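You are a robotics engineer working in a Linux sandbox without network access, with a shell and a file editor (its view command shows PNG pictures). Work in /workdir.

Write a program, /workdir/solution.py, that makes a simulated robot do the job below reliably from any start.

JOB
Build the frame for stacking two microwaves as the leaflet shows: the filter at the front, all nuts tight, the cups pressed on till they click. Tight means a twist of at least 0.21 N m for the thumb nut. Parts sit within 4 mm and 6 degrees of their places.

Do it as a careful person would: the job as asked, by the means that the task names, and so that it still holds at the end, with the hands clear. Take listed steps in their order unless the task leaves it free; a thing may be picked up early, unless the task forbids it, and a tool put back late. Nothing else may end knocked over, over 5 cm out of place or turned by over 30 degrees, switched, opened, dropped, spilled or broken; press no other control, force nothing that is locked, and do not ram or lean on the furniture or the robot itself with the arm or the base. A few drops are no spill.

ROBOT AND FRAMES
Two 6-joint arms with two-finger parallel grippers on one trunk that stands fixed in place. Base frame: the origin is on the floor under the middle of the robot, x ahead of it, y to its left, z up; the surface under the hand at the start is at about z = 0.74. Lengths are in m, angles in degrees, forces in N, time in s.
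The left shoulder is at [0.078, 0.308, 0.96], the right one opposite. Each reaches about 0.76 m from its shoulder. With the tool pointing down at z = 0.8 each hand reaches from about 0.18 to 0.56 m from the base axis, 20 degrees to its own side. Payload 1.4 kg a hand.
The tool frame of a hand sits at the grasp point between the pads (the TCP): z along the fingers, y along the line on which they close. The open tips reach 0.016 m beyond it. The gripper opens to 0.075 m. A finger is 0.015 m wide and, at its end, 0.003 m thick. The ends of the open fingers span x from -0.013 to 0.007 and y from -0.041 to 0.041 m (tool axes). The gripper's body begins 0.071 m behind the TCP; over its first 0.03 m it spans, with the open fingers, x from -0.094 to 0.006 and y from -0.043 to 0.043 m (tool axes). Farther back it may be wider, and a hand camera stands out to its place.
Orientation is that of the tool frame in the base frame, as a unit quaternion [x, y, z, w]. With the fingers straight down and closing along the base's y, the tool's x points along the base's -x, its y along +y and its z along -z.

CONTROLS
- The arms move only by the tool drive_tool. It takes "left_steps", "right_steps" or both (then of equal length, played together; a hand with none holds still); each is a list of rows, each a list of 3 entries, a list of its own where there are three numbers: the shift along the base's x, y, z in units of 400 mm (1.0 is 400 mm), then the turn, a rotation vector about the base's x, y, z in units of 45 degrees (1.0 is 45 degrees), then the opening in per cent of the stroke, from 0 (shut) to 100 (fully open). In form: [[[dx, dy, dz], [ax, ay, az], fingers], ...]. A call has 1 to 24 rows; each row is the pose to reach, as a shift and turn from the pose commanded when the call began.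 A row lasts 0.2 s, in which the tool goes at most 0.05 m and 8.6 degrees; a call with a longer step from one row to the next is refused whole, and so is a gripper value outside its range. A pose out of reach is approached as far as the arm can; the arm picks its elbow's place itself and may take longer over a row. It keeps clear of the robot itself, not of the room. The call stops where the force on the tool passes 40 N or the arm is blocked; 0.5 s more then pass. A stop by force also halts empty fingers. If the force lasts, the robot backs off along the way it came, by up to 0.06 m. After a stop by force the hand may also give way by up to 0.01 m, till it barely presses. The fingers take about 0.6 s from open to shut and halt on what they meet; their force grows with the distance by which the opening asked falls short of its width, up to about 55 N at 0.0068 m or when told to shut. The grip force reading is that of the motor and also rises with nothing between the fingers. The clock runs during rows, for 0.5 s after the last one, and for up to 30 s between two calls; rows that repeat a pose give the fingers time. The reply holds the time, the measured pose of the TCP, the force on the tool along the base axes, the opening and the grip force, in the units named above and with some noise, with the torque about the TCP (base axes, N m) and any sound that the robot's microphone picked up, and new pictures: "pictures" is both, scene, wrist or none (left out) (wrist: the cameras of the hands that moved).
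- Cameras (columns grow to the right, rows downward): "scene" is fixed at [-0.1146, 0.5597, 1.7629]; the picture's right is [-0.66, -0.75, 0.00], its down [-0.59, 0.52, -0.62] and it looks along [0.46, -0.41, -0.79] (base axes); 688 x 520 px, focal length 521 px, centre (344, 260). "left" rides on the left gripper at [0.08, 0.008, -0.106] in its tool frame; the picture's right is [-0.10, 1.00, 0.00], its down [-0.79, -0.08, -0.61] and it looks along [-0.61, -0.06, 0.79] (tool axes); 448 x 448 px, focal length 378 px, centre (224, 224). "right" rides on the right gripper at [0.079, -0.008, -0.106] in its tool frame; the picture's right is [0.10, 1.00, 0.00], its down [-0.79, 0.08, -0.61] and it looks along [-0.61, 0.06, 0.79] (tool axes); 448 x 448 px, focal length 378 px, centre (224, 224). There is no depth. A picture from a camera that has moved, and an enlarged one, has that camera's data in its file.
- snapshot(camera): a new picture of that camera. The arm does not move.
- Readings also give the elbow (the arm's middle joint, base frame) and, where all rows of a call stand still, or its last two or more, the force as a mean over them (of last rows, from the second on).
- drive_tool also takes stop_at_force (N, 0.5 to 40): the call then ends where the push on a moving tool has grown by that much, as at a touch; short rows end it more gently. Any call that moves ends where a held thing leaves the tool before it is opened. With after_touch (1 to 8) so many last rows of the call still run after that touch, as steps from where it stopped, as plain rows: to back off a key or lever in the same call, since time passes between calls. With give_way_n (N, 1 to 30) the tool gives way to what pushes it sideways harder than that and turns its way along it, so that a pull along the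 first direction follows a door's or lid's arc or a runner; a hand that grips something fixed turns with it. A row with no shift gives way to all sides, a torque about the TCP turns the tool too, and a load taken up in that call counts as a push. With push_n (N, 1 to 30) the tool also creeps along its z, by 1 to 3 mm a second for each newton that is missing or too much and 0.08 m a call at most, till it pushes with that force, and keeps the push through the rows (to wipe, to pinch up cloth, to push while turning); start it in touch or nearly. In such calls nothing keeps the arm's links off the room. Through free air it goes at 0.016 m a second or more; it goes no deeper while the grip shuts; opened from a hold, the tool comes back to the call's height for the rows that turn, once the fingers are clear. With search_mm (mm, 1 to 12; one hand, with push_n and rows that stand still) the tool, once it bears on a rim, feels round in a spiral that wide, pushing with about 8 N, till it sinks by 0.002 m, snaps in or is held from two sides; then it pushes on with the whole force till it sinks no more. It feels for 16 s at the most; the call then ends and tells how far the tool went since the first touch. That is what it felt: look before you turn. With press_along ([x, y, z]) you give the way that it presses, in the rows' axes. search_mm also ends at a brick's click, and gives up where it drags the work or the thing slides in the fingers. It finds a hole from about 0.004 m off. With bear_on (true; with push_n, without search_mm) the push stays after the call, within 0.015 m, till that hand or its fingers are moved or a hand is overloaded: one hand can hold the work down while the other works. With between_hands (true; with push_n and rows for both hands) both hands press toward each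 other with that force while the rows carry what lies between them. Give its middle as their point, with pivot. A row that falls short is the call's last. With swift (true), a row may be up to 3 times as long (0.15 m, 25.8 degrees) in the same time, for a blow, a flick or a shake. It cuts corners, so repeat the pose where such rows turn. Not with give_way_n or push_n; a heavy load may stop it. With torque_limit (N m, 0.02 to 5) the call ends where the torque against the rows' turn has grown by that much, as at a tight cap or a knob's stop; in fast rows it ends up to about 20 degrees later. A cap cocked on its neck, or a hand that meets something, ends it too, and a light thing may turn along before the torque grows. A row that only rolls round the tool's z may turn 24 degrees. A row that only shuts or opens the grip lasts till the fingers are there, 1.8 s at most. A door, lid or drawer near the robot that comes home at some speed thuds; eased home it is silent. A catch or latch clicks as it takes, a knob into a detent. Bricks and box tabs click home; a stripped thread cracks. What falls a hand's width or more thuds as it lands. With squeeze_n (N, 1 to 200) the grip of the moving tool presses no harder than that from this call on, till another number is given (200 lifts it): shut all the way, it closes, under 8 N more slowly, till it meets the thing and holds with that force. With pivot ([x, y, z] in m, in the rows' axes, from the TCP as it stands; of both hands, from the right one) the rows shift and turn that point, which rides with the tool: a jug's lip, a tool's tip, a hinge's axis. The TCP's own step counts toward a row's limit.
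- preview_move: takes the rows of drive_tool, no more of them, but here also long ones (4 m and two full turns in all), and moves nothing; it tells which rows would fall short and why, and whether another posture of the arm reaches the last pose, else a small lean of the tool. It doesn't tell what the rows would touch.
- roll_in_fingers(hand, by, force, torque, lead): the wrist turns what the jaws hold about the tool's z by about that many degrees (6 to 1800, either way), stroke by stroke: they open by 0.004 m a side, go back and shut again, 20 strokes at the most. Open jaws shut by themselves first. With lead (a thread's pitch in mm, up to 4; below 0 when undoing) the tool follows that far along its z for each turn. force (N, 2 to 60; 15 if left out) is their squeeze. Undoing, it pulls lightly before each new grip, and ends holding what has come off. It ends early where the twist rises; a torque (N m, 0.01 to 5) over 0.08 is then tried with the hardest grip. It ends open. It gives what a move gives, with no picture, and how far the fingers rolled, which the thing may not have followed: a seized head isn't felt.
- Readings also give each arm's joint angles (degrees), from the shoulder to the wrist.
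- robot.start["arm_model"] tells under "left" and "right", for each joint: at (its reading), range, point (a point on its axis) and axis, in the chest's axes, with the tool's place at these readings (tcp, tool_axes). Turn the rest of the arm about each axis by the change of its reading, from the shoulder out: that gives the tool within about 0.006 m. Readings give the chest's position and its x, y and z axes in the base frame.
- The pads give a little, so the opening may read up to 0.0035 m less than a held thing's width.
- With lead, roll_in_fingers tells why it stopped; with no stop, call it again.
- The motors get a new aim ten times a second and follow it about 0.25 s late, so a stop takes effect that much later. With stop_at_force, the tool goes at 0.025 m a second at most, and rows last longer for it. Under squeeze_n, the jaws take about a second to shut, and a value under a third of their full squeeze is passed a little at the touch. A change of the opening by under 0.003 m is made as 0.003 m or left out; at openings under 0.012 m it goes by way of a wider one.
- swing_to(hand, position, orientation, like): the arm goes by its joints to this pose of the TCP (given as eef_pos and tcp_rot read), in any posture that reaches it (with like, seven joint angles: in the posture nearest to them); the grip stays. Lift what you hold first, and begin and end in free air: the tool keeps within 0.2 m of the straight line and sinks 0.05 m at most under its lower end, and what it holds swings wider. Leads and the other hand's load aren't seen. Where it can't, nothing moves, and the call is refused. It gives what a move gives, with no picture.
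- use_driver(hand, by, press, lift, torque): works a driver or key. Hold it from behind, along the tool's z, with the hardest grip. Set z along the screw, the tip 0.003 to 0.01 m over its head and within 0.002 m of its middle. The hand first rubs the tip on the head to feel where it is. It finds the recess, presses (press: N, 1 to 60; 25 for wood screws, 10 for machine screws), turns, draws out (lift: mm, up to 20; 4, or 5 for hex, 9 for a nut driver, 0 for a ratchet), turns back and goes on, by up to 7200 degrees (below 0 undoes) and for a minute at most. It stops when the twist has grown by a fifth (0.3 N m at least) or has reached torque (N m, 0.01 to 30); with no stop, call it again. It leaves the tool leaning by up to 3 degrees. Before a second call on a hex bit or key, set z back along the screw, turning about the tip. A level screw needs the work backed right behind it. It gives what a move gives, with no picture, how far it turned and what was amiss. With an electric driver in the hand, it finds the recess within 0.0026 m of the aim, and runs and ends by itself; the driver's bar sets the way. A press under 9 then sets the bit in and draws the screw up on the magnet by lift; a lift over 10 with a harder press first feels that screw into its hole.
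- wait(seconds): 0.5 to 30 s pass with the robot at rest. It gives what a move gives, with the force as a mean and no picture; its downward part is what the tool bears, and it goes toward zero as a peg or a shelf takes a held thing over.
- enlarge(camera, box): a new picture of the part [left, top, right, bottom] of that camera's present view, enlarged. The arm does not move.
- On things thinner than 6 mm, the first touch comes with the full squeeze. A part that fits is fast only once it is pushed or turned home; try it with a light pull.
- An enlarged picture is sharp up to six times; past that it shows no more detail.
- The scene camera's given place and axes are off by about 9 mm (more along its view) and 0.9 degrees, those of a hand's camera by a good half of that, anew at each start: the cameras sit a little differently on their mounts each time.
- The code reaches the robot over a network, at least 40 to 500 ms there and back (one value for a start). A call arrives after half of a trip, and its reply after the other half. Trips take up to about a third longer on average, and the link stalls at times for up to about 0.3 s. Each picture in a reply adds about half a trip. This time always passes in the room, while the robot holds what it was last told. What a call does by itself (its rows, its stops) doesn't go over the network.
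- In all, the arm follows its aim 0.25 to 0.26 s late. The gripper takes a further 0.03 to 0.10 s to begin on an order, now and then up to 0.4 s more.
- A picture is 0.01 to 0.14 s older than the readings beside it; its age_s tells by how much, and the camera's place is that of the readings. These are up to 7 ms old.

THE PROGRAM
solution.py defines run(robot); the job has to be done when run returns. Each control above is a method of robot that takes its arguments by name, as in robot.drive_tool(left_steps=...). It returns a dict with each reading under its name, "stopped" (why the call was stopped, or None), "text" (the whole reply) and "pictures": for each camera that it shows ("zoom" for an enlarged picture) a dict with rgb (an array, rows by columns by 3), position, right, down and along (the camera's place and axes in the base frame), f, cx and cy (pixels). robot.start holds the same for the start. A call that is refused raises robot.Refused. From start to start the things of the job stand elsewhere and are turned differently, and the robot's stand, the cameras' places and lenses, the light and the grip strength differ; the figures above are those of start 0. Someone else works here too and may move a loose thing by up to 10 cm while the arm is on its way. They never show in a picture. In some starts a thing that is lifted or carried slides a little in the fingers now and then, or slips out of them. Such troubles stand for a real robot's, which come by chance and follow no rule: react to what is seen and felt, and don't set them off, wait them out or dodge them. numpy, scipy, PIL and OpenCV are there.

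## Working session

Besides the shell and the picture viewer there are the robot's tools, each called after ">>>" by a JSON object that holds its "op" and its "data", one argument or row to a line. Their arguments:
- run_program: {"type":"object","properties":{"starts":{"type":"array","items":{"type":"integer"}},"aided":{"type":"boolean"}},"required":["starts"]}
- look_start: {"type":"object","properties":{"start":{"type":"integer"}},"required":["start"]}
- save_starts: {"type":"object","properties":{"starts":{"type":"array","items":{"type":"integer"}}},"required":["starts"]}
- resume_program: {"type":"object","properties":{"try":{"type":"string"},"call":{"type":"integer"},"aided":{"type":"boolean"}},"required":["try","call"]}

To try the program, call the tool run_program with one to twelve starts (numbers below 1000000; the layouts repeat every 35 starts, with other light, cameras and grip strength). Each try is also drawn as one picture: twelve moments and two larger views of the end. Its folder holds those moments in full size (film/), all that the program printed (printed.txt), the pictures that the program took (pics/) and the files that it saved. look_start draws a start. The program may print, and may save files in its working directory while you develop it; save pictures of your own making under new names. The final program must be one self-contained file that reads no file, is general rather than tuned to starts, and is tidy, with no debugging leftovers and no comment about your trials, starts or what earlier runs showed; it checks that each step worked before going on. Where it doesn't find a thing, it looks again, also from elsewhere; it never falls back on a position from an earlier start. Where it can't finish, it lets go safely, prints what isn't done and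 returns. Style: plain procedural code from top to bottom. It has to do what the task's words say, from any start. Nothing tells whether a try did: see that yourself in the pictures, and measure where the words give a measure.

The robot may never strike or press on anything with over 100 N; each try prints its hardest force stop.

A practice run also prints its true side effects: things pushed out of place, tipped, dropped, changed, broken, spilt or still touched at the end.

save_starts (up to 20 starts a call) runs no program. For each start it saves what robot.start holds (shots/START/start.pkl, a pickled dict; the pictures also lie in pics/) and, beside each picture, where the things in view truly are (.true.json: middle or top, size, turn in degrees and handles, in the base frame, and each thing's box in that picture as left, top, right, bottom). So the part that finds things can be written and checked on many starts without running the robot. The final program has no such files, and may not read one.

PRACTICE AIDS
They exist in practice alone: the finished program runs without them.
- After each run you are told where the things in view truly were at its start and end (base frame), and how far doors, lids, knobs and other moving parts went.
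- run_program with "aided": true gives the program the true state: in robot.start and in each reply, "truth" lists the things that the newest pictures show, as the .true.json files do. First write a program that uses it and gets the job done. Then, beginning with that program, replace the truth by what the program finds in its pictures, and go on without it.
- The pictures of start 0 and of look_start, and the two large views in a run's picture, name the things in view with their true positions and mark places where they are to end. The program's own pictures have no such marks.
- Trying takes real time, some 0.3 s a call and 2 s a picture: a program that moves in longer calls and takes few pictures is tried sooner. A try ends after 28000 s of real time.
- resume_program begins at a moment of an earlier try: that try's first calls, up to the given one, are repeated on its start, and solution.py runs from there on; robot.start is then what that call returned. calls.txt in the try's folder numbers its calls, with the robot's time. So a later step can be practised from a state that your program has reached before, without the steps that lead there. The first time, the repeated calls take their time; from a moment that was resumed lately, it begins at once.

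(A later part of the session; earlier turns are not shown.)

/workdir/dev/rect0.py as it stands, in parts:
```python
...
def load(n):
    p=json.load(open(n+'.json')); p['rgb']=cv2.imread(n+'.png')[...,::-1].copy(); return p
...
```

```bash
cd /workdir; cat src/30_filter.py src/40_vision.py
```

```text
# ---------------------------------------------------------------- the filter

SIZE = 300
BODY = {}    # name: kind, parent, pose in the parent's frame, columns in the filter
ARM = {}     # hand: readings, command, error terms, what it holds
FILTER = {}  # covariance, first free column
ARM_TERMS = np.r_[[0.0] * 6, 0.045, 0.1, 0.47, 0.9, -0.1, [0.0] * 6]
ARM_TERMS_SPREAD = np.r_[[2.5] * 6, 0.03, 0.06, 0.2, 0.4, 0.08, [0.04] * 6]
POSTURE = ('q', 'rounding', 'swung')
WANDER = np.array([0.03, 0.03, 0.04, 0.05, 0.05, 0.07])


def claim(count):
    FILTER['used'] += count
    return slice(FILTER['used'] - count, FILTER['used'])


def put_body(name, kind, parent, pose, cov):
    """Enters a body, or enters it anew, knowing nothing of it but this."""
    columns = BODY[name]['columns'] if name in BODY else claim(6)
    BODY[name] = dict(kind=kind, parent=parent, pose=pose, columns=columns)
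    FILTER['cov'][columns] = FILTER['cov'][:, columns] = 0
    FILTER['cov'][columns, columns] = cov


def loosen(name, cov):
    columns = BODY[name]['columns']
    FILTER['cov'][columns, columns] += cov


def error_terms(hand, q):
    """How zero offsets, flex, backlash and wander add to the joint readings."""
    held = ARM[hand]['held']
    load = held and (SHAPE[BODY[held]['kind']]['mass'] * ARM[hand]['share'], BODY[held]['pose'][:3, 3])
    flex = np.diag(weight_torques(hand, q, load))[:, 1:5]
    backlash = np.eye(6)[:, :1] * ARM[hand]['swung']
    return np.c_[np.eye(6), flex, backlash, np.eye(6)]


def joint_errors(hand, q):
    return error_terms(hand, q) @ ARM[hand]['terms']


def true_joints(hand):
    return ARM[hand]['q'] + joint_errors(hand, ARM[hand]['q'])


def true_frames(hand, q):
    return BODY[hand + ' base']['pose'] @ arm_frames(hand, q)


def locate(name):
    """A body's or hand's pose in the room, and its twist's derivative by the filter's state."""
    if name is None:
        return np.eye(4), np.zeros((6, SIZE))
    if name in SIDE:
        arm = ARM[name]
        terms = error_terms(name, arm['q'])
        frames = true_frames(name, arm['q'] + terms @ arm['terms'])
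        slope = locate(name + ' base')[1]
        slope[:, arm['columns']] = joint_twists(name, frames) @ terms * DEG
        return frames[6] @ arm['rounding'], slope
    pose, slope = locate(BODY[name]['parent'])
    pose = pose @ BODY[name]['pose']
    slope[:, BODY[name]['columns']] = adjoint(pose)
    return pose, slope


def where(name):
    if name is None or name in SIDE:
        return locate(name)[0]
    return where(BODY[name]['parent']) @ BODY[name]['pose']


def relative(name, frame):
    """A body's pose in another's frame, with the derivative of its twist in its own axes."""
    pose, slope = locate(name)
    base, base_slope = locate(frame)
    return inverse(base) @ pose, adjoint(inverse(pose)) @ (slope - base_slope)


def doubt(name, frame):
    slope = relative(name, frame)[1]
    return slope @ FILTER['cov'] @ slope.T


def correct(change):
    for body in BODY.values():
        body['pose'] = body['pose'] @ twist(change[body['columns']])
    for arm in ARM.values():
        arm['terms'] = arm['terms'] + change[arm['columns']]


def fuse(name, frame, measured, information, pull=0.0):
    """Takes in a measured pose of one body in another's frame."""
    pose, slope = relative(name, frame)
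    cross = FILTER['cov'] @ slope.T
    gain = cross @ np.linalg.inv(np.eye(6) + 1.002 * information @ slope @ cross)
    cov = FILTER['cov'] - gain @ information @ cross.T
    FILTER['cov'] = (cov + cov.T) / 2
    correct(gain @ (pull + information @ untwist(inverse(pose) @ measured)))


def adjust(prior, sightings):
    """Solves for the state from a prior (covariance, poses, arm terms) and all plate sightings at once."""
    cov, poses, terms = prior
    now = {hand: {key: arm[key] for key in POSTURE} for hand, arm in ARM.items()}
    for _ in range(3):
        normal, gradient, back = np.zeros((SIZE, SIZE)), np.zeros(SIZE), np.zeros(SIZE)
        for name, pose in poses.items():
            back[BODY[name]['columns']] = untwist(inverse(BODY[name]['pose']) @ pose)
        for hand, arm in ARM.items():
            back[arm['columns']] = terms[hand] - arm['terms']
        for hand, posture, fit in sightings:
            ARM[hand].update(posture)
            pose, slope = relative('plate', hand + ' camera')
            wander = slope[:, ARM[hand]['columns']][:, -6:] * WANDER
            slope[:, ARM[hand]['columns']][:, -6:] = 0
            blur = np.linalg.inv(np.eye(6) + fit['information'] @ wander @ wander.T)
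            normal += slope.T @ blur @ fit['information'] @ slope
            gradient += slope.T @ blur @ (fit['pull'] + fit['information'] @ untwist(inverse(pose) @ fit['pose']))
        blend = np.linalg.inv(np.eye(SIZE) + cov @ normal)
        correct(blend @ (cov @ gradient + back))
    FILTER['cov'] = (blend @ cov + cov @ blend.T) / 2
    for hand, posture in now.items():
        ARM[hand].update(posture)


def assume(name, frame, pose, cov):
    """Takes in that a body has about this pose in another's frame."""
    fuse(name, frame, pose, np.linalg.inv(cov))


def attach(name, parent):
    """Lets a body ride with another from now on."""
    pose, slope = relative(name, parent)
    step = np.eye(SIZE)
    step[BODY[name]['columns']] = slope
    FILTER['cov'] = step @ FILTER['cov'] @ step.T
    BODY[name].update(parent=parent, pose=pose)


def take_readings(reply):
    """Notes where the arms are; their wander is forgotten as the joints move on."""
    for hand, arm in ARM.items():
        q = np.array(reply[hand + '_joint angles'], float)[[0, 1, 3, 4, 5, 6]]
        read = shift(*reply[hand + '_eef_pos'])
        read[:3, :3] = Rotation.from_quat(reply[hand + '_tcp_rot']).as_matrix()
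        travel = q - arm.get('q', q)
        keep = np.exp(-np.linalg.norm(travel) / 40 - 0.05 * (np.abs(travel).max() > 0.15))
        wander = slice(arm['columns'].stop - 6, arm['columns'].stop)
        FILTER['cov'][wander] *= keep
        FILTER['cov'][:, wander] *= keep
        FILTER['cov'][wander, wander] += np.diag(WANDER ** 2 * (1 - keep ** 2))
        arm['terms'][-6:] *= keep
        arm.update(q=q, read=read, rounding=inverse(arm_frames(hand, q)[6]) @ read,
                   swung=float(np.clip(arm['swung'] + travel[0] / 0.14, -1, 1)),
                   opening=reply[hand + '_opening'], squeeze=reply[hand + '_gripper_force'],
                   force=np.array(reply[hand + '_contact_force'], float))


def camera_pose(picture):
    pose = shift(*picture['position'])
    axes = np.array([picture['right'], picture['down'], picture['along']], float).T
    pose[:3, :3] = Rotation.from_matrix(axes).as_matrix()
    return pose


def start_filter(start):
    for table in (BODY, ARM, FILTER):
        table.clear()
    FILTER.update(cov=np.zeros((SIZE, SIZE)), used=0)
    for hand in SIDE:
        columns = claim(len(ARM_TERMS))
        FILTER['cov'][columns, columns] = np.diag(ARM_TERMS_SPREAD ** 2)
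        ARM[hand] = dict(columns=columns, terms=ARM_TERMS.copy(), held=None, share=1.0, swung=0.0, grip=100.0)
        foot = shift(0.06, 0.3 * SIDE[hand], 0.96)
        to_foot = adjoint(foot)
        put_body(hand + ' base', None, None, foot @ turn(1, -1.0) @ inverse(foot),
                 to_foot @ spread(3, 3, 5, 0.5, 0.5, 0.3) @ to_foot.T)
    take_readings(start)
    for hand, arm in ARM.items():
        mount = inverse(arm['read']) @ camera_pose(start['pictures'][hand])
        put_body(hand + ' camera', None, hand, mount, spread(3, 3, 7, 0.6, 0.6, 0.6))
        arm.update(command=arm['read'], mount=mount)
    put_body('scene camera', None, None, camera_pose(start['pictures']['scene']), spread(8, 8, 15, 1, 1, 1))


# ---------------------------------------------------------------- fitting edges to pictures

def opponent(rgb):
    red, green, blue = np.moveaxis(rgb.astype(np.float32), 2, 0)
    return np.dstack([(red + green + blue) / 3, (red - blue) * 0.6, (red + blue - 2 * green) * 0.35])


def make_view(picture, camera):
    """Edges are found in the picture's tones, but placed in linear light, where blur does not shift them."""
    rgb = picture['rgb']
    return dict(camera=camera, rgb=rgb, f=picture['f'], centre=np.array([picture['cx'], picture['cy']]),
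                size=np.array(rgb.shape[1::-1]), tones=opponent(rgb), light=opponent(((rgb + 14.0) / 269) ** 2.4))


def project(view, points):
    """Pixels of points given in the camera's frame."""
    return points[..., :2] / np.maximum(points[..., 2:], MM) * view['f'] + view['centre']


def in_picture(view, points, border=4):
    pixels = project(view, points)
    return (points[..., 2] > 0.02) & np.all((pixels > border) & (pixels < view['size'] - border), axis=-1)


def hidden(eye, points, solids, slack=0.0):
    """Which points have a solid between them and the eye, more than the slack before them."""
    planes, starts = bundle(solids)
    near = planes[:, :3] @ eye + planes[:, 3]
    far = points @ planes[:, :3].T + planes[:, 3]
    cut = near / (near - far + 1e-12)
    enter = np.maximum.reduceat(np.where(near > 0, np.where(far > 0, 2, cut), -1), starts, axis=1)
    leave = np.minimum.reduceat(np.where((near <= 0) & (far > 0), cut, 1), starts, axis=1)
    before = 1 - slack / np.linalg.norm(points - eye, axis=1, keepdims=True)
    return np.any((enter > 0) & (enter < np.minimum(leave, before)), axis=1)


def in_sight(view, points, name=None):
    """Which points of the room nothing known hides from the camera, the named body apart."""
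    eye = where(view['camera'])[:3, 3]
    columns = BODY[view['camera']]['columns']
    grow = MM + math.sqrt(FILTER['cov'][columns, columns][0, 0])
    robot = ROBOT_SOLIDS + arm_solids('left', grow) + arm_solids('right', grow)
    seen = ~hidden(eye, points, robot)
    others = [planes for other in things() if other != name for planes in body_solids(other)]
    return seen & ~hidden(eye, points, others, 4 * MM) if others else seen


def edge_samples(view, name, pose, spacing):
    """Visible points on a body's edges, with tangents and edge numbers; pose is in the camera's frame."""
    form = SHAPE[BODY[name]['kind']]
    eye = inverse(pose)[:3, 3]
    points, tangents, groups = [form['points']], [form['tangents']], [form['groups']]
    for number, (x, y, low, high, radius) in enumerate(form['rounds']):
        distance = math.hypot(eye[0] - x, eye[1] - y)
        heights = np.arange(low + 0.5 * MM, high, 0.7 * MM)
        for side in (0, 1) if distance > radius * 1.2 else ():
            angle = math.atan2(eye[1] - y, eye[0] - x) + (2 * side - 1) * math.acos(radius / distance)
            points.append(block([x + radius * math.cos(angle)], [y + radius * math.sin(angle)], heights))
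            tangents.append(np.tile((0, 0, 1.0), (len(heights), 1)))
            groups.append(np.full(len(heights), 500 + 2 * number + side))
    points, tangents, groups = np.vstack(points), np.vstack(tangents), np.concatenate(groups)
    keep = np.flatnonzero(in_picture(view, moved(pose, points)))
    if len(keep) > 1:
        steps = np.linalg.norm(np.diff(project(view, moved(pose, points[keep])), axis=0), axis=1)
        walked = np.cumsum(np.where(np.diff(keep) == 1, np.minimum(steps, spacing), 0))
        keep = keep[1:][np.diff(walked // spacing, prepend=0) > 0]
    keep = keep[~hidden(eye, points[keep], [placed(planes, np.eye(4), -0.3 * MM) for planes in form['solids']])]
    keep = keep[in_sight(view, moved(where(view['camera']) @ pose, points[keep]), name)]
    return points[keep], tangents[keep], groups[keep]


def edge_geometry(view, pose, points, tangents):
    """Pixels, their edge normals, and how the pixels move along those with the body's twist and scale."""
    seen = moved(pose, points)
    pixels = project(view, seen)
    along = project(view, moved(pose, points + tangents * 1e-4)) - pixels
    normals = np.c_[along[:, 1], -along[:, 0]] / (np.linalg.norm(along, axis=1, keepdims=True) + 1e-12)
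    rate = np.c_[normals, -np.sum(normals * seen[:, :2], axis=1) / seen[:, 2]] * view['f'] / seen[:, 2:]
    rate = rate @ pose[:3, :3]
    return pixels, normals, np.c_[rate, np.cross(points, rate), np.sum(rate * points, axis=1)]


def nearest_edges(view, pixels, normals, reach):
    """How far along each normal the picture's edge lies, and how strong it is."""
    offsets = np.arange(-reach - 3, reach + 4)
    along = np.c_[-normals[:, 1], normals[:, 0]]
    grid = (pixels[:, None, None] - 0.5 + normals[:, None, None] * offsets[:, None]
            + along[:, None, None] * np.array([-1.5, -0.5, 0.5, 1.5])[:, None, None])
    grid = grid.reshape(len(pixels), -1, 2).astype(np.float32)
    strips = cv2.remap(view['light'], grid, None, cv2.INTER_LINEAR, borderMode=cv2.BORDER_REPLICATE)
    strips = strips.reshape(len(pixels), 4, len(offsets), 3).mean(axis=1)
    slopes = np.linalg.norm(gaussian_filter1d(strips, 0.8, axis=1, order=1), axis=2)
    before, middle, after = slopes[:, 2:-4], slopes[:, 3:-3], slopes[:, 4:-2]
    peaks = middle * (middle >= before) * (middle >= after) * 112 / strips[:, 3:-3, 0] ** 0.583
    best = np.argmax(peaks / (peaks + 4) * np.exp(-0.5 * (offsets[3:-3] / (0.7 * reach)) ** 2), axis=1)
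    a, b, c = (values[np.arange(len(best)), best] for values in (before, middle, after))
    fine = np.clip(0.5 * (a - c) / np.minimum(a - 2 * b + c, -1e-6), -0.6, 0.6)
    return best - reach + fine, peaks[np.arange(len(best)), best]


def edge_map(view):
    """For twelve directions of the normal and each pixel, the nearest edge pixel of that direction."""
    if 'edges' not in view:
        smooth = cv2.GaussianBlur(view['tones'], (0, 0), 1.0)
        dx, dy = cv2.Sobel(smooth, cv2.CV_32F, 1, 0), cv2.Sobel(smooth, cv2.CV_32F, 0, 1)
        edges = cv2.Canny(dx.astype(np.int16), dy.astype(np.int16), 12, 22, L2gradient=True) > 0
        angle = np.arctan2(2 * (dx * dy).sum(axis=2), (dx * dx - dy * dy).sum(axis=2)) / 2 / math.pi * 12
        maps = []
        for direction in range(12):
            own = edges & (np.abs((angle - direction + 6) % 12 - 6) < 1.1)
            labels = cv2.distanceTransformWithLabels(np.uint8(~own), cv2.DIST_L2, 3, labelType=cv2.DIST_LABEL_PIXEL)[1]
            maps.append(np.float32(np.vstack([(-999, -999), np.argwhere(own)[:, ::-1] + 0.5]))[labels])
        view['edges'] = np.array(maps)
    return view['edges']


def search_edges(view, name, pose, cov):
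    """A few good poses within a covariance of this one: many random starts are drawn to the nearest edges."""
    points, tangents, groups = edge_samples(view, name, pose, 4)
    if len(points) < 12:
        return []
    pick = np.argsort(RANDOM.random(len(points)) * np.sqrt(np.bincount(groups)[groups]))[:120]
    points = points[pick]
    _, normals, rates = edge_geometry(view, pose, points, tangents[pick])
    rates = rates[:, :6]
    width = math.sqrt(np.trace(rates.T @ rates @ cov) / len(points))
    if width < 0.7:
        return []
    direction = np.round(np.arctan2(normals[:, 1], normals[:, 0]) / math.pi * 12).astype(int) % 12
    outer = (rates[:, :, None] * rates[:, None, :]).reshape(-1, 36)
    prior = np.linalg.inv(cov)
    count = int(np.clip(60 * width, 80, 1200))
    twists = RANDOM.normal(size=(count, 6)) @ np.linalg.cholesky(cov).T * 1.2
    scales = 2 * max(width / 2, 1) ** RANDOM.random((count, 1))
    for step in range(13):
        turned = pose[:3, :3] @ Rotation.from_rotvec(twists[:, 3:]).as_matrix()
        seen = points @ turned.transpose(0, 2, 1) + moved(pose, twists[:, :3])[:, None]
        pixels = project(view, seen)
        column, row = np.moveaxis(np.clip(pixels, 0, view['size'] - 1).astype(int), 2, 0)
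        gaps = edge_map(view)[direction, row, column] - pixels
        squares = np.sum(gaps ** 2, axis=2)
        scores = np.mean(1 / (1 + squares / (2.5 if step > 7 else 6)), axis=1)
        order = np.argsort(0.003 * np.sum((twists @ prior) * twists, axis=1) - scores)
        if step == 12:
            break
        weights = 0.3 / scales ** 2 / (1 + squares / scales ** 2) ** 2
        normal = (weights @ outer).reshape(-1, 6, 6) + 2 * prior
        gradient = (weights * np.sum(gaps * normals, axis=2)) @ rates - twists @ prior * (step > 3)
        twists = twists + np.linalg.solve(normal, gradient[:, :, None])[:, :, 0]
        scales = np.maximum(scales * 0.7, 1.5)
        if step in (3, 5, 7):
            twists, scales = twists[order[:len(order) // 3 + 8]], scales[order[:len(order) // 3 + 8]]
    best = []
    for six in twists[order]:
        if all(np.abs(rates @ (six - other)).max() > 2.5 for other in best):
            best.append(six)
    return [pose @ twist(six) for six in best[:3]]


def fit_edges(view, name, pose, expected, cov):
    """Refines a pose in the camera's frame; gives it with the picture's information and its support."""
    prior = np.linalg.inv(cov)
    size = SHAPE[BODY[name]['kind']]['size']
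    points, tangents, groups = edge_samples(view, name, pose, 4)
    if len(points) < 12:
        return None
    member = groups[:, None] == np.unique(groups)
    unsure = np.where(np.unique(groups) >= 500, 0.4 * MM, 0.1 * MM)
    for reach, tolerance in ((4, 1.5), (3, 1.0), (2, 0.7)):
        pixels, normals, rates = edge_geometry(view, pose, points, tangents)
        gaps, strength = nearest_edges(view, pixels, normals, reach)
        bias = 0.2 ** 2 + (unsure * view['f'] / np.linalg.norm(moved(pose, points), axis=1).mean()) ** 2
        offset = untwist(inverse(expected) @ pose)
        step = np.zeros(6)
        for _ in range(3):
            left = gaps - rates[:, :6] @ step
            weights = (strength > 1.2) / (0.25 ** 2 + (1.5 / (strength + 1e-3)) ** 2) / (1 + (left / tolerance) ** 2) ** 2
            table = np.c_[rates, gaps]
            shared = (member * weights[:, None]).T @ table
            normal = (table.T * weights) @ table - (shared.T / (1 / bias + weights @ member)) @ shared
            normal -= np.outer(normal[:, 6], normal[6]) / (normal[6, 6] + (size / (0.3 * MM)) ** 2)
            information, pull = normal[:6, :6], normal[:6, 7] + normal[:6, :6] @ offset
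            step = np.linalg.solve(information + prior, pull) - offset
        pose = pose @ twist(step)
    left = gaps - rates[:, :6] @ step
    good = (strength > 1.5) & (np.abs(left) < 0.8 + member @ np.sqrt(bias))
    blur = np.linalg.inv(np.eye(6) + information @ spread(0.08, 0.08, 0.08, *[0.15 * MM / size / DEG] * 3))
    offset = offset + step
    return dict(pose=pose, information=blur @ information, pull=blur @ (pull - information @ offset),
                support=good.mean(), count=len(good),
                surprise=math.sqrt(offset @ prior @ offset),
                dbg=(pixels + normals * gaps[:, None], good, points, groups, left, strength, normals))  #dbg


def match(view, name, guesses=(), around=None):
    """Fits a body where it is expected, or else around each of some guesses at its pose in the room."""
    camera = where(view['camera'])
    expected = inverse(camera) @ where(name)
    cov = doubt(name, view['camera']) + spread(0.05, 0.05, 0.05, 0.02, 0.02, 0.02)
    starts = []
    for pose in [inverse(camera) @ guess for guess in guesses] or [expected]:
        starts += [pose] + search_edges(view, name, pose, around if guesses else cov)
    fits = [fit_edges(view, name, pose, expected, cov) for pose in starts]
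    return max(filter(None, fits), key=lambda fit: fit['support'] - 0.002 * fit['surprise'] ** 2, default=None)


def sight(view, name, guesses=(), around=None, support=0.5):
    """Measures a body in a picture: True if it is found, False if not, None if it is out of view."""
    fit = match(view, name, guesses, around)
    found = fit and bool(fit['support'] >= support and fit['surprise'] < 6)
    dbg_sight(view, name, fit, found)  #dbg
    if found:
        fuse(name, view['camera'], fit['pose'], fit['information'], fit['pull'])
    return found


def colour_mask(view, colour):
    red, green, blue = np.moveaxis(cv2.GaussianBlur(view['rgb'].astype(np.float32), (0, 0), 0.8) + 4, 2, 0)
    return {'red': (red > 2.1 * green) & (red > 2.1 * blue) & (green < 1.35 * blue) & (red > 50),
            'blue': (blue > 1.7 * red) & (blue > 1.3 * green) & (blue > 35),
            'orange': (red > 2.3 * blue) & (green > 1.6 * blue) & (red > 50),
            'black': np.maximum(red, np.maximum(green, blue)) < 62}[colour]


def on_level(view, pixels, height):
    """The points of a level plane that some pixels show."""
    camera = where(view['camera'])
    pixels = np.atleast_2d(pixels)
    rays = np.c_[(pixels - view['centre']) / view['f'], np.ones(len(pixels))] @ camera[:3, :3].T
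    return camera[:3, 3] + rays * (height - camera[2, 3]) / np.minimum(rays[:, 2:], -1e-3)
```

```bash
cd /workdir; cat src/50_motion.py dev/harness.py dev/cal.py dev/build.py dev/lib.py dev/show.py
```

```text
# ---------------------------------------------------------------- moving the arms

def call(robot, control, **arguments):
    reply = getattr(robot, control)(**arguments)
    if 'left_eef_pos' in reply:
        take_readings(reply)
    dbg_call(control, arguments, reply)  #dbg
    return reply


def snapshot(robot, camera):
    """A picture with fresh readings, taken at rest."""
    call(robot, 'wait', seconds=0.5)
    return make_view(call(robot, 'snapshot', camera=camera)['pictures'][camera], camera + ' camera')


def send(robot, poses, hold=0, **options):
    """Plays commanded tool poses, given for one hand or both, with each hand's present grip."""
    poses = {hand: list(path) + [path[-1]] * hold for hand, path in poses.items()}
    for first in range(0, len(next(iter(poses.values()))), 24):
        steps = {}
        for hand, path in poses.items():
            arm, before = ARM[hand], ARM[hand]['command']
            steps[hand + '_steps'] = [[((pose[:3, 3] - before[:3, 3]) / 0.4).tolist(),
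                                       (untwist(pose @ inverse(before))[3:] / (45 * DEG)).tolist(), arm['grip']]
                                      for pose in path[first:first + 24]]
            arm['command'] = path[first:first + 24][-1]
        reply = call(robot, 'drive_tool', pictures='none', **steps, **options)
        if reply['stopped']:
            break
    return reply


def solve(hand, tool):
    """True joint angles for a tool pose in the room, or None."""
    return arm_joints(hand, inverse(BODY[hand + ' base']['pose']) @ tool)


def as_read(hand, q):
    return q - joint_errors(hand, q - ARM[hand]['terms'][:6])


def joint_room(hand, q):
    """Degrees left to the nearest joint limit."""
    if q is None:
        return -99.0
    q = q - ARM[hand]['terms'][:6]
    return min((q - LOW).min(), (HIGH - q).min())


def obstacles(hand, ignore=()):
    solids = [TABLE_SOLID] + ROBOT_SOLIDS + arm_solids(OTHER[hand])
    for name in things():
        if name not in ignore and BODY[name]['parent'] != hand:
            solids += body_solids(name)
    return bundle(solids)


def tool_balls(opening, load=None):
    """Balls that fill the gripper, and the load (kind, pose in the tool frame) if there is one."""
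    finger = FINGER_BALLS + (0, opening / 2, 0, 0)
    racks = [(x, s * (opening / 2 + 0.015), -0.066, 0.012) for x in (-0.085, -0.05, -0.012) for s in (1, -1)]
    balls = [finger, finger * (1, -1, 1, 1), racks, TOOL_BALLS]
    if load:
        own = SHAPE[load[0]]['balls']
        balls.append(np.c_[moved(load[1], own[:, :3]), own[:, 3]])
    return np.vstack(balls)


def load_of(hand):
    held = ARM[hand]['held']
    return held and (BODY[held]['kind'], BODY[held]['pose'])


def gap(scene, centres, radii):
    planes, starts = scene
    depths = np.maximum.reduceat(planes[:, :3] @ centres.T + planes[:, 3:], starts, axis=0)
    return (depths.min(axis=0) - radii).min()


def clearance(hand, q, scene, balls):
    frames = true_frames(hand, q)
    parts = [(frames[6], balls), (frames[2], LINK_BALLS[2]), (frames[3], LINK_BALLS[3])]
    return gap(scene, np.vstack([moved(frame, own[:, :3]) for frame, own in parts]),
               np.concatenate([own[:, 3] for _, own in parts]))


def travel(a, b):
    """Roughly how far some part of the arm goes between two postures, in metres."""
    return np.linalg.norm((b - a) * (0.5, 0.5, 0.4, 0.28, 0.22, 0.15)) * DEG


def plan(hand, goal, margin=0.025):
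    """Postures by way of which the arm gets to the goal with room to spare, or None."""
    scene, balls = obstacles(hand), tool_balls(ARM[hand]['opening'], load_of(hand))
    start = true_joints(hand)
    ends = [(q, clearance(hand, q, scene, balls) - MM) for q in (start, goal)]

    def free(a, b):
        for share in RANDOM.permutation(np.linspace(0, 1, int(travel(a, b) / 0.015) + 2)):
            q = a + (b - a) * share
            if clearance(hand, q, scene, balls) < min([margin] + [room + 0.1 * travel(q, end) for end, room in ends]):
                return False
        return True

    if free(start, goal):
        return [goal]
    for scatter in (6, 12, 20, 35):
        ways = []
        for _ in range(60):
            offset = (RANDOM.normal(size=6) * (0.5, 0.7, 0.7, 1, 0.5, 0.5) - (0, 0.7, 0.3, 0, 0, 0)) * scatter
            shares = RANDOM.uniform(0, 1, 1) if RANDOM.random() < 0.4 else RANDOM.uniform(0, 0.2, 2) * (1, -1) + (0, 1)
            ways.append([start] + [np.clip(start + (goal - start) * share + offset, LOW + 5, HIGH - 5)
                                   for share in shares] + [goal])
        for way in sorted(ways, key=lambda way: sum(map(travel, way[:-1], way[1:]))):
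            if all(map(free, way[:-1], way[1:])):
                return way[1:]
    return None


def rows_to(hand, before, after, pace):
    """Commanded poses from one commanded posture to another, at a share of the top speed."""
    count = 1
    while True:
        poses = [arm_frames(hand, before + (after - before) * i / count)[6] for i in range(count + 1)]
        worst = max(max(np.linalg.norm(a[:3, 3] - b[:3, 3]) / 0.048, angle_between(a, b) / 8.3)
                    for a, b in zip(poses[:-1], poses[1:])) / pace
        if worst <= 1:
            return poses[1:]
        count = int(math.ceil(count * worst))


def follow(robot, hand, postures, pace=1.0, hold=1, **options):
    before, poses = arm_joints(hand, ARM[hand]['command']), []
    for q in postures:
        after = as_read(hand, q)
        poses += rows_to(hand, before, after, pace)
        before = after
    return send(robot, {hand: poses}, hold, **options)


def go(robot, hand, q, pace=1.0):
    way = plan(hand, q)
    if way:
        follow(robot, hand, way, pace)
    return bool(way)


def set_grip(robot, hand, opening, hold=3, **options):
    ARM[hand]['grip'] = float(np.clip(opening / 0.075 * 100, 0, 100))
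    return send(robot, {hand: [ARM[hand]['command']]}, hold, **options)


def viewing_pose(hand, target, distance, attitude):
    """The tool pose with this attitude that shows the target above the fingers in the picture."""
    ray = np.array([0, -0.2, 1]) / math.hypot(0.2, 1)
    offset = moved(attitude @ BODY[hand + ' camera']['pose'], ray * distance)
    return shift(*(np.array(target) - offset)) @ attitude


def go_view(robot, hand, target, distance, yaw, tilt, side=0.0):
    """Takes the camera to the reachable view of the target that is most like the one asked for."""
    scene, balls = obstacles(hand), tool_balls(ARM[hand]['opening'], load_of(hand))
    changes = sorted(block(range(-90, 91, 15), range(-40, 41, 8), (0, -0.15, 0.15, 0.3, 0.6)).tolist(),
                     key=lambda change: (change[0] / 30) ** 2 + (change[1] / 12) ** 2 + (change[2] / 0.15) ** 2)
    for more_yaw, more_tilt, farther in changes:
        q = solve(hand, viewing_pose(hand, target, distance * (1 + farther), pointing(yaw + more_yaw, tilt + more_tilt, side)))
        if joint_room(hand, q) > 4 and clearance(hand, q, scene, balls) > 0.03 and go(robot, hand, q):
            return True
    return False


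# ---- development harness
import os, pickle, time, json, copy, traceback
np.set_printoptions(precision=4, suppress=True, linewidth=220)
DBG = dict(n=0, t=0.0, view=None, views=0, calls=[], t0=time.time(), truth={})
def log(*a):
    with open('log.txt', 'a') as f: print('[%d %.0fs]' % (DBG['n'], DBG['t']), *a, file=f)
def fmt(six): return '(%s | %s)' % (' '.join('%.2f' % v for v in six[:3] / MM), ' '.join('%.2f' % v for v in six[3:] / DEG))
def state():
    n = FILTER['used']
    return copy.deepcopy(dict(BODY=BODY, ARM=ARM, used=n, cov=FILTER['cov'][:n, :n], extra={k: v for k, v in FILTER.items() if k not in ('cov', 'used')}, JOB=globals().get('JOB')))
def restore(s):
    s = copy.deepcopy(s)
    for t, k in ((BODY, 'BODY'), (ARM, 'ARM')): t.clear(); t.update(s[k])
    FILTER.clear(); FILTER.update(cov=np.zeros((SIZE, SIZE)), used=s['used'], **s['extra']); FILTER['cov'][:s['used'], :s['used']] = s['cov']
    if s.get('JOB') is not None and 'JOB' in globals(): JOB.clear(); JOB.update(s['JOB'])
def dbg_call(control, arguments, reply):
    DBG['n'] += 1; DBG['t'] = reply.get('t', DBG['t'])
    tr = reply.get('truth')
    if tr: DBG['truth'] = tr
    if 'left_eef_pos' in reply:
        rec = dict(n=DBG['n'], t=DBG['t'], control=control, args=arguments, text=reply['text'] if reply['stopped'] or control != 'wait' else '',
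                   arms={h: dict(q=a['q'], read=a['read'], command=a['command'], force=a['force'], torque=reply[h + '_wrist_torque'], opening=a['opening'], squeeze=a['squeeze'], held=a['held']) for h, a in ARM.items()})
        with open('calls.pkl', 'ab') as f: pickle.dump(rec, f)
    odd = [l for l in reply['text'].split('\n') if not re_reading(l)]
    if reply.get('stopped') or (odd and control not in ('snapshot', 'enlarge', 'preview_move')): log('  REPLY', control, reply.get('stopped'), odd)
def re_reading(l): return not l.strip() or l.split(':')[0].strip() in ('t', 'chest position', 'chest axes', 'truth') or l.startswith(('left_', 'right_')) or 'joints allow a turn' in l
def dbg_view(view):
    if 'id' not in view:
        view['id'] = '%04d' % DBG['n']; os.makedirs('v', exist_ok=True)
        s = state(); s['cov'] = s['cov'].astype(np.float64)
        pickle.dump(dict(state=s, camera=view['camera'], f=view['f'], centre=view['centre'], png=cv2.imencode('.png', view['rgb'])[1]), open('v/%s.pkl' % view['id'], 'wb'))
def dbg_sight(view, name, fit, found):
    dbg_view(view)
    if not fit: return
    d = untwist(inverse(inverse(where(view['camera'])) @ where(name)) @ fit['pose'])
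    log('  see', view['id'], view['camera'][:5], name, 'OK ' if found else 'BAD', 'sup %.2f n %d sur %.1f' % (fit['support'], fit['count'], fit['surprise']), fmt(d))
    with open('v/%s.fit' % view['id'], 'ab') as f: pickle.dump(dict(name=name, kind=BODY[name]['kind'], found=found, **fit), f)
def checkpoint(robot, tag):
    call(robot, 'wait', seconds=0.5); os.makedirs('ck', exist_ok=True)
    pickle.dump(dict(state=state(), n=DBG['n'], t=DBG['t']), open('ck/%04d_%s.pkl' % (DBG['n'], tag.replace(' ', '_')), 'wb')); log('CHECKPOINT', tag, 'real %.0f' % (time.time() - DBG['t0']))
def resumed(robot):
    if robot.start.get('t', 0) < 0.2: return False
    import glob
    for f in sorted(glob.glob('/workdir/runs/*/ck/*.pkl'), reverse=True):
        if int(os.path.basename(f)[:4]) != int(open('/workdir/dev/resume.txt').read().split()[1]) or open('/workdir/dev/resume.txt').read().split()[0] not in f: continue
        c = pickle.load(open(f, 'rb')); restore(c['state']); DBG['n'] = c['n']; DBG['t'] = c['t']; take_readings(robot.start)
        log('RESUMED', f, c['t'], robot.start['t']); return True
    raise RuntimeError('no checkpoint')
def truths(name, src=None):
    tr = DBG['truth'] if src is None else src
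    tr = tr['things'] if isinstance(tr, dict) else tr
    return [t for t in tr if t['name'] == name]
PARK = np.array([-35.0, -15, 95, 75, 90, 0])
def find_plate(robot):
    put_body('plate', 'plate', None, shift(0.43, 0, TABLE), spread(80, 80, 0.01, 0.001, 0.001, 10))
    FILTER.update(sightings=[], prior=(FILTER['cov'].copy(), {n: b['pose'] for n, b in BODY.items()}, {h: a['terms'].copy() for h, a in ARM.items()}))
    for target in ((0.34, 0.0, TABLE), (0.3, 0.12, TABLE), (0.3, -0.12, TABLE)):
        go_view(robot, 'left', target, 0.36, -50, -10)
        view = snapshot(robot, 'left')
        mask = cv2.morphologyEx(np.uint8(colour_mask(view, 'red')), cv2.MORPH_CLOSE, np.ones((9, 9), np.uint8))
        for contour in cv2.findContours(mask, cv2.RETR_EXTERNAL, cv2.CHAIN_APPROX_NONE)[0]:
            points = on_level(view, contour[:, 0] + 0.5, TABLE + 0.003)
            (x, y), (a, b), angle = cv2.minAreaRect(np.float32(points[:, :2]))
            if a > b: a, b, angle = b, a, angle + 90
            log('label?', x, y, a, b, angle)
            if 0.03 < a < 0.055 and 0.115 < b < 0.17:
                BODY['plate']['pose'] = shift(x, y, TABLE) @ turn(2, (angle + 90) % 180 - 90) @ shift(0.09)
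                if plate_sighting(view, 'left', [where('plate')]): return True
    return False
def plate_sighting(view, hand, guesses=()):
    fit = match(view, 'plate', guesses, spread(8, 8, 12, 2, 2, 2))
    found = fit and fit['support'] > 0.6
    dbg_sight(view, 'plate', fit, found)
    if found:
        FILTER['sightings'].append((hand, {key: ARM[hand][key] for key in POSTURE}, fit))
        adjust(FILTER['prior'], FILTER['sightings'])
    return found
def calibrate(robot, hand, count=99):
    s = SIDE[hand]
    for (x, y), distance, yaw, tilt, side in (((-0.09, 0.03), 0.36, -50, -10, 0), ((-0.1, 0.17), 0.27, -10, -20, 0), ((-0.1, 0.15), 0.3, -100, -15, 0), ((0.1, 0.18), 0.3, -50, 0, 0),
            ((0.12, 0.2), 0.28, 15, 15, 0), ((0.1, 0.2), 0.3, -10, 0, 25), ((-0.09, 0.17), 0.27, 45, -10, 0), ((0.0, 0.15), 0.33, -20, 0, -25), ((-0.1, -0.12), 0.33, -75, 20, 0))[:count]:
        go_view(robot, hand, moved(where('plate'), (x, s * y, 0.01)), distance, s * yaw, tilt, s * side)
        plate_sighting(snapshot(robot, hand), hand)
    log(hand, ARM[hand]['terms'], fmt(untwist(inverse(ARM[hand]['mount']) @ BODY[hand + ' camera']['pose'])), 'doubt', fmt(np.sqrt(np.diag(doubt(hand, 'plate')))))
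import sys, glob, re
parts = sorted(glob.glob('/workdir/src/*.py'))
src = ''.join(open(p).read() for p in parts)
if sys.argv[1] == 'final':
    src = re.sub(r',\n\s+dbg=\(.*\)\)  #dbg\n', ')\n', src)
    src = ''.join(l for l in src.splitlines(True) if not l.rstrip().endswith('#dbg')).rstrip() + '\n'
else:
    src += open('/workdir/dev/harness.py').read()
    for extra in sys.argv[1:]:
        if extra != 'dev': src += '\n' + open('/workdir/dev/' + extra + '.py').read()
open('/workdir/solution.py', 'w').write(src); compile(src, 'solution.py', 'exec'); print(len(src.splitlines()), 'lines')
import glob as _g
exec(''.join(open(p).read() for p in sorted(_g.glob('/workdir/src/*.py'))) + open('/workdir/dev/harness.py').read())
def log(*a): print(*a)
def many(path):
    out = []
    if os.path.exists(path):
        with open(path, 'rb') as f:
            while True:
                try: out.append(pickle.load(f))
                except EOFError: break
    return out
def rundir(r): return _g.glob('/workdir/runs/%s*' % r)[0]
def load_view(run, vid):
    d = pickle.load(open('%s/v/%04d.pkl' % (rundir(run), int(vid)), 'rb')); restore(d['state'])
    v = make_view(dict(rgb=cv2.imdecode(d['png'], 1), f=d['f'], cx=d['centre'][0], cy=d['centre'][1]), d['camera']); v['id'] = '%04d' % int(vid)
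    return v
def view_ids(run): return sorted(int(os.path.basename(p)[:4]) for p in _g.glob(rundir(run) + '/v/*.pkl'))
def dots(img, U, col, sc, r=0.6):
    for u in U: cv2.circle(img, tuple(np.round((u * sc - 0.5) * 16).astype(int).tolist()), int(16 * r), col, -1, cv2.LINE_AA, 4)
def overlay(view, fits, sc=1.0):
    img = cv2.resize(np.ascontiguousarray(view['rgb']), None, fx=sc, fy=sc, interpolation=cv2.INTER_CUBIC if sc > 1 else cv2.INTER_AREA)
    for f in fits:
        U = project(view, moved(f['pose'], f['dbg'][2])); g = f['dbg'][1]
        dots(img, U[g], (0, 255, 0) if f.get('found', True) else (255, 255, 0), sc); dots(img, U[~g], (255, 0, 255), sc)
    cv2.putText(img, view.get('id', ''), (2, 12), 0, 0.45, (255, 255, 0), 1)
    return img
def sheet(imgs, cols, out='/workdir/m.png'):
    h = max(i.shape[0] for i in imgs); w = max(i.shape[1] for i in imgs); cols = min(cols, len(imgs))
    W = np.zeros((h * ((len(imgs) + cols - 1) // cols), w * cols, 3), np.uint8)
    for k, i in enumerate(imgs): W[h * (k // cols):h * (k // cols) + i.shape[0], w * (k % cols):w * (k % cols) + i.shape[1]] = i
    cv2.imwrite(out, W[..., ::-1])
def dbg_sight(view, name, fit, found):
    if fit:
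        view.setdefault('fits', []).append(dict(fit, found=found, name=name))
        print('  see', view.get('id'), name, found, 'sup %.2f n %d sur %.1f' % (fit['support'], fit['count'], fit['surprise']), fmt(untwist(inverse(inverse(where(view['camera'])) @ where(name)) @ fit['pose'])))
def dbg_view(view): pass
def plot(series, w=440, h=300, title=''):
    img = np.full((h, w, 3), 255, np.uint8); X = np.concatenate([s[0] for s in series]); Y = np.concatenate([s[1] for s in series])
    x0, x1, y0, y1 = X.min(), X.max() + 1e-9, Y.min(), Y.max() + 1e-9
    f = lambda x, y: (int(45 + (x - x0) / (x1 - x0) * (w - 55)), int(h - 20 - (y - y0) / (y1 - y0) * (h - 40)))
    for y in np.linspace(y0, y1, 5): cv2.line(img, f(x0, y), f(x1, y), (225, 225, 225)); cv2.putText(img, '%.2f' % y, (0, f(x0, y)[1] + 4), 0, 0.38, (0, 0, 0))
    for x in np.linspace(x0, x1, 5): cv2.line(img, f(x, y0), f(x, y1), (225, 225, 225)); cv2.putText(img, '%.2f' % x, (f(x, y0)[0] - 22, h - 4), 0, 0.38, (0, 0, 0))
    for s, c in zip(series, [(220, 0, 0), (0, 0, 220), (0, 150, 0), (200, 120, 0), (150, 0, 150), (0, 150, 150)] * 9):
        P = [f(x, y) for x, y in zip(s[0], s[1])]
        for p in P: cv2.circle(img, p, 2, c, -1)
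        if len(s) > 2:
            for a, b in zip(P[:-1], P[1:]): cv2.line(img, a, b, c, 1, cv2.LINE_AA)
    cv2.putText(img, title, (50, 12), 0, 0.45, (0, 0, 0)); return img
import sys
exec(open('/workdir/dev/lib.py').read())
run, cols, sc = sys.argv[1], int(sys.argv[2]), float(sys.argv[3]); imgs = []
for a in sys.argv[4:]:
    ids = [i for i in view_ids(run) if int(a.split('-')[0]) <= i <= int(a.split('-')[-1])]
    for i in ids:
        v = load_view(run, i); imgs.append(overlay(v, many('%s/v/%04d.fit' % (rundir(run), i)), sc))
sheet(imgs, cols)
```

View /workdir/start0/pics/000_scene.png

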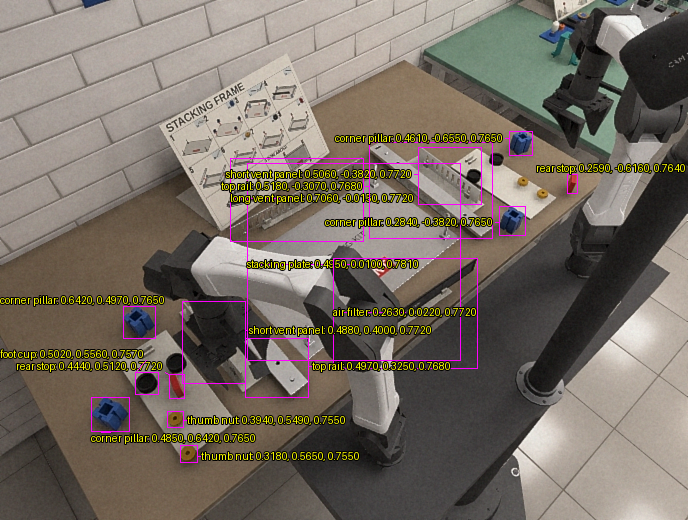

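```bash
cd /workdir; cat dev/tab.py; python3 - <<'E'
import json,glob
for f in sorted(glob.glob('shots/0/pics/*.true.json')):
    d=json.load(open(f)); print(f); 
    for t in (d['things'] if isinstance(d,dict) else d): print('  ',t)
E
```

```text
import json, pickle, numpy as np
def truth(s):
    out={}
    for c in ('scene','left','right'):
        for t in json.load(open(f'/workdir/shots/{s}/pics/000_{c}.true.json'))['things']:
            out[(t['name'],tuple(t['centre']))]=t
    return list(out.values())
if __name__=='__main__':
  from collections import defaultdict
  D=defaultdict(list)
  for s in range(20):
    for t in truth(s): D[t['name']].append((s,t))
  for n,l in D.items():
    print(n, l[0][1]['size'], set(tuple(t['size']) for s,t in l), set(k for s,t in l for k in t))
    by=defaultdict(list)
    for s,t in l: by[s].append(t)
    for s in by: print('  ',s,' | '.join('%.3f %.3f z%.3f %4d%s'%(t['centre'][0],t['centre'][1],t['foot_top_z'][0],t['yaw'],' T%d'%t['tilt'] if t['tilt'] else '') for t in by[s]))
shots/0/pics/000_left.true.json
   {'name': 'stacking plate', 'centre': [0.495, 0.01, 0.781], 'size': [0.52, 0.32, 0.083], 'yaw': -89.0, 'tilt': 0, 'foot_top_z': [0.74, 0.823], 'box': [0, 140, 143, 353]}
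   {'name': 'air filter', 'centre': [0.263, 0.022, 0.772], 'size': [0.43, 0.003, 0.048], 'yaw': -94.0, 'tilt': 0, 'foot_top_z': [0.748, 0.796], 'box': [0, 88, 15, 99]}
   {'name': 'short vent panel', 'centre': [0.488, 0.4, 0.772], 'size': [0.23, 0.003, 0.048], 'yaw': 0.0, 'tilt': 0, 'foot_top_z': [0.748, 0.796], 'box': [207, 173, 230, 359]}
   {'name': 'top rail', 'centre': [0.497, 0.325, 0.768], 'size': [0.045, 0.437, 0.017], 'yaw': -90.0, 'tilt': 0, 'foot_top_z': [0.76, 0.777], 'box': [81, 83, 199, 395]}
   {'name': 'rear stop', 'centre': [0.444, 0.512, 0.772], 'size': [0.036, 0.014, 0.049], 'yaw': -13.0, 'tilt': 0, 'foot_top_z': [0.748, 0.797], 'box': [311, 217, 327, 265]}
   {'name': 'corner pillar', 'centre': [0.485, 0.642, 0.765], 'size': [0.04, 0.04, 0.05], 'yaw': 26.0, 'tilt': 0, 'foot_top_z': [0.74, 0.79], 'box': [407, 222, 448, 287]}
   {'name': 'corner pillar', 'centre': [0.642, 0.497, 0.765], 'size': [0.04, 0.04, 0.05], 'yaw': -77.0, 'tilt': 0, 'foot_top_z': [0.74, 0.79], 'box': [283, 327, 322, 371]}
   {'name': 'long vent panel', 'centre': [0.706, -0.015, 0.772], 'size': [0.43, 0.003, 0.048], 'yaw': -93.0, 'tilt': 0, 'foot_top_z': [0.748, 0.796]}
   {'name': 'short vent panel', 'centre': [0.506, -0.382, 0.772], 'size': [0.23, 0.003, 0.048], 'yaw': -2.0, 'tilt': 0, 'foot_top_z': [0.748, 0.796]}
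   {'name': 'top rail', 'centre': [0.518, -0.307, 0.768], 'size': [0.045, 0.437, 0.017], 'yaw': -92.0, 'tilt': 0, 'foot_top_z': [0.76, 0.777]}
   {'name': 'rear stop', 'centre': [0.259, -0.616, 0.764], 'size': [0.036, 0.014, 0.049], 'yaw': -58.0, 'tilt': 0, 'foot_top_z': [0.74, 0.789]}
   {'name': 'corner pillar', 'centre': [0.284, -0.382, 0.765], 'size': [0.04, 0.04, 0.05], 'yaw': 95.0, 'tilt': 0, 'foot_top_z': [0.74, 0.79]}
   {'name': 'corner pillar', 'centre': [0.461, -0.655, 0.765], 'size': [0.04, 0.04, 0.05], 'yaw': 165.0, 'tilt': 0, 'foot_top_z': [0.74, 0.79]}
   {'name': 'thumb nut', 'centre': [0.318, 0.565, 0.755], 'size': [0.029, 0.029, 0.015], 'yaw': -48.0, 'tilt': 0, 'foot_top_z': [0.748, 0.763], 'box': [372, 89, 410, 126]}
   {'name': 'foot cup', 'centre': [0.502, 0.556, 0.757], 'size': [0.04, 0.04, 0.018], 'yaw': -90.0, 'tilt': 0, 'foot_top_z': [0.748, 0.766]}
   {'name': 'thumb nut', 'centre': [0.394, 0.549, 0.755], 'size': [0.029, 0.029, 0.015], 'yaw': 10.0, 'tilt': 0, 'foot_top_z': [0.748, 0.763], 'box': [346, 170, 379, 200]}
shots/0/pics/000_right.true.json
   {'name': 'stacking plate', 'centre': [0.495, 0.01, 0.781], 'size': [0.52, 0.32, 0.083], 'yaw': -89.0, 'tilt': 0, 'foot_top_z': [0.74, 0.823], 'box': [378, 159, 448, 326]}
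   {'name': 'air filter', 'centre': [0.263, 0.022, 0.772], 'size': [0.43, 0.003, 0.048], 'yaw': -94.0, 'tilt': 0, 'foot_top_z': [0.748, 0.796]}
   {'name': 'short vent panel', 'centre': [0.488, 0.4, 0.772], 'size': [0.23, 0.003, 0.048], 'yaw': 0.0, 'tilt': 0, 'foot_top_z': [0.748, 0.796]}
   {'name': 'top rail', 'centre': [0.497, 0.325, 0.768], 'size': [0.045, 0.437, 0.017], 'yaw': -90.0, 'tilt': 0, 'foot_top_z': [0.76, 0.777]}
   {'name': 'rear stop', 'centre': [0.444, 0.512, 0.772], 'size': [0.036, 0.014, 0.049], 'yaw': -13.0, 'tilt': 0, 'foot_top_z': [0.748, 0.797]}
   {'name': 'corner pillar', 'centre': [0.485, 0.642, 0.765], 'size': [0.04, 0.04, 0.05], 'yaw': 26.0, 'tilt': 0, 'foot_top_z': [0.74, 0.79]}
   {'name': 'corner pillar', 'centre': [0.642, 0.497, 0.765], 'size': [0.04, 0.04, 0.05], 'yaw': -77.0, 'tilt': 0, 'foot_top_z': [0.74, 0.79]}
   {'name': 'long vent panel', 'centre': [0.706, -0.015, 0.772], 'size': [0.43, 0.003, 0.048], 'yaw': -93.0, 'tilt': 0, 'foot_top_z': [0.748, 0.796]}
   {'name': 'short vent panel', 'centre': [0.506, -0.382, 0.772], 'size': [0.23, 0.003, 0.048], 'yaw': -2.0, 'tilt': 0, 'foot_top_z': [0.748, 0.796], 'box': [265, 197, 308, 353]}
   {'name': 'top rail', 'centre': [0.518, -0.307, 0.768], 'size': [0.045, 0.437, 0.017], 'yaw': -92.0, 'tilt': 0, 'foot_top_z': [0.76, 0.777], 'box': [287, 126, 420, 381]}
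   {'name': 'rear stop', 'centre': [0.259, -0.616, 0.764], 'size': [0.036, 0.014, 0.049], 'yaw': -58.0, 'tilt': 0, 'foot_top_z': [0.74, 0.789], 'box': [27, 50, 82, 96]}
   {'name': 'corner pillar', 'centre': [0.284, -0.382, 0.765], 'size': [0.04, 0.04, 0.05], 'yaw': 95.0, 'tilt': 0, 'foot_top_z': [0.74, 0.79], 'box': [289, 80, 348, 142]}
   {'name': 'corner pillar', 'centre': [0.461, -0.655, 0.765], 'size': [0.04, 0.04, 0.05], 'yaw': 165.0, 'tilt': 0, 'foot_top_z': [0.74, 0.79], 'box': [41, 219, 56, 233]}
   {'name': 'thumb nut', 'centre': [0.318, 0.565, 0.755], 'size': [0.029, 0.029, 0.015], 'yaw': -48.0, 'tilt': 0, 'foot_top_z': [0.748, 0.763]}
   {'name': 'foot cup', 'centre': [0.502, 0.556, 0.757], 'size': [0.04, 0.04, 0.018], 'yaw': -90.0, 'tilt': 0, 'foot_top_z': [0.748, 0.766]}
   {'name': 'thumb nut', 'centre': [0.394, 0.549, 0.755], 'size': [0.029, 0.029, 0.015], 'yaw': 10.0, 'tilt': 0, 'foot_top_z': [0.748, 0.763]}
shots/0/pics/000_scene.true.json
   {'name': 'stacking plate', 'centre': [0.495, 0.01, 0.781], 'size': [0.52, 0.32, 0.083], 'yaw': -89.0, 'tilt': 0, 'foot_top_z': [0.74, 0.823], 'box': [247, 163, 460, 360]}
   {'name': 'air filter', 'centre': [0.263, 0.022, 0.772], 'size': [0.43, 0.003, 0.048], 'yaw': -94.0, 'tilt': 0, 'foot_top_z': [0.748, 0.796], 'box': [333, 258, 477, 368]}
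   {'name': 'short vent panel', 'centre': [0.488, 0.4, 0.772], 'size': [0.23, 0.003, 0.048], 'yaw': 0.0, 'tilt': 0, 'foot_top_z': [0.748, 0.796], 'box': [182, 301, 245, 383]}
   {'name': 'top rail', 'centre': [0.497, 0.325, 0.768], 'size': [0.045, 0.437, 0.017], 'yaw': -90.0, 'tilt': 0, 'foot_top_z': [0.76, 0.777], 'box': [245, 338, 308, 397]}
   {'name': 'rear stop', 'centre': [0.444, 0.512, 0.772], 'size': [0.036, 0.014, 0.049], 'yaw': -13.0, 'tilt': 0, 'foot_top_z': [0.748, 0.797], 'box': [169, 374, 184, 398]}
   {'name': 'corner pillar', 'centre': [0.485, 0.642, 0.765], 'size': [0.04, 0.04, 0.05], 'yaw': 26.0, 'tilt': 0, 'foot_top_z': [0.74, 0.79], 'box': [91, 397, 129, 431]}
   {'name': 'corner pillar', 'centre': [0.642, 0.497, 0.765], 'size': [0.04, 0.04, 0.05], 'yaw': -77.0, 'tilt': 0, 'foot_top_z': [0.74, 0.79], 'box': [123, 306, 155, 338]}
   {'name': 'long vent panel', 'centre': [0.706, -0.015, 0.772], 'size': [0.43, 0.003, 0.048], 'yaw': -93.0, 'tilt': 0, 'foot_top_z': [0.748, 0.796], 'box': [230, 158, 363, 241]}
   {'name': 'short vent panel', 'centre': [0.506, -0.382, 0.772], 'size': [0.23, 0.003, 0.048], 'yaw': -2.0, 'tilt': 0, 'foot_top_z': [0.748, 0.796], 'box': [418, 147, 481, 204]}
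   {'name': 'top rail', 'centre': [0.518, -0.307, 0.768], 'size': [0.045, 0.437, 0.017], 'yaw': -92.0, 'tilt': 0, 'foot_top_z': [0.76, 0.777], 'box': [369, 142, 492, 238]}
   {'name': 'rear stop', 'centre': [0.259, -0.616, 0.764], 'size': [0.036, 0.014, 0.049], 'yaw': -58.0, 'tilt': 0, 'foot_top_z': [0.74, 0.789], 'box': [567, 174, 577, 193]}
   {'name': 'corner pillar', 'centre': [0.284, -0.382, 0.765], 'size': [0.04, 0.04, 0.05], 'yaw': 95.0, 'tilt': 0, 'foot_top_z': [0.74, 0.79], 'box': [499, 206, 525, 235]}
   {'name': 'corner pillar', 'centre': [0.461, -0.655, 0.765], 'size': [0.04, 0.04, 0.05], 'yaw': 165.0, 'tilt': 0, 'foot_top_z': [0.74, 0.79], 'box': [509, 131, 532, 155]}
   {'name': 'thumb nut', 'centre': [0.318, 0.565, 0.755], 'size': [0.029, 0.029, 0.015], 'yaw': -48.0, 'tilt': 0, 'foot_top_z': [0.748, 0.763], 'box': [180, 445, 197, 462]}
   {'name': 'foot cup', 'centre': [0.502, 0.556, 0.757], 'size': [0.04, 0.04, 0.018], 'yaw': -90.0, 'tilt': 0, 'foot_top_z': [0.748, 0.766], 'box': [135, 372, 158, 394]}
   {'name': 'thumb nut', 'centre': [0.394, 0.549, 0.755], 'size': [0.029, 0.029, 0.015], 'yaw': 10.0, 'tilt': 0, 'foot_top_z': [0.748, 0.763], 'box': [167, 411, 183, 427]}
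```

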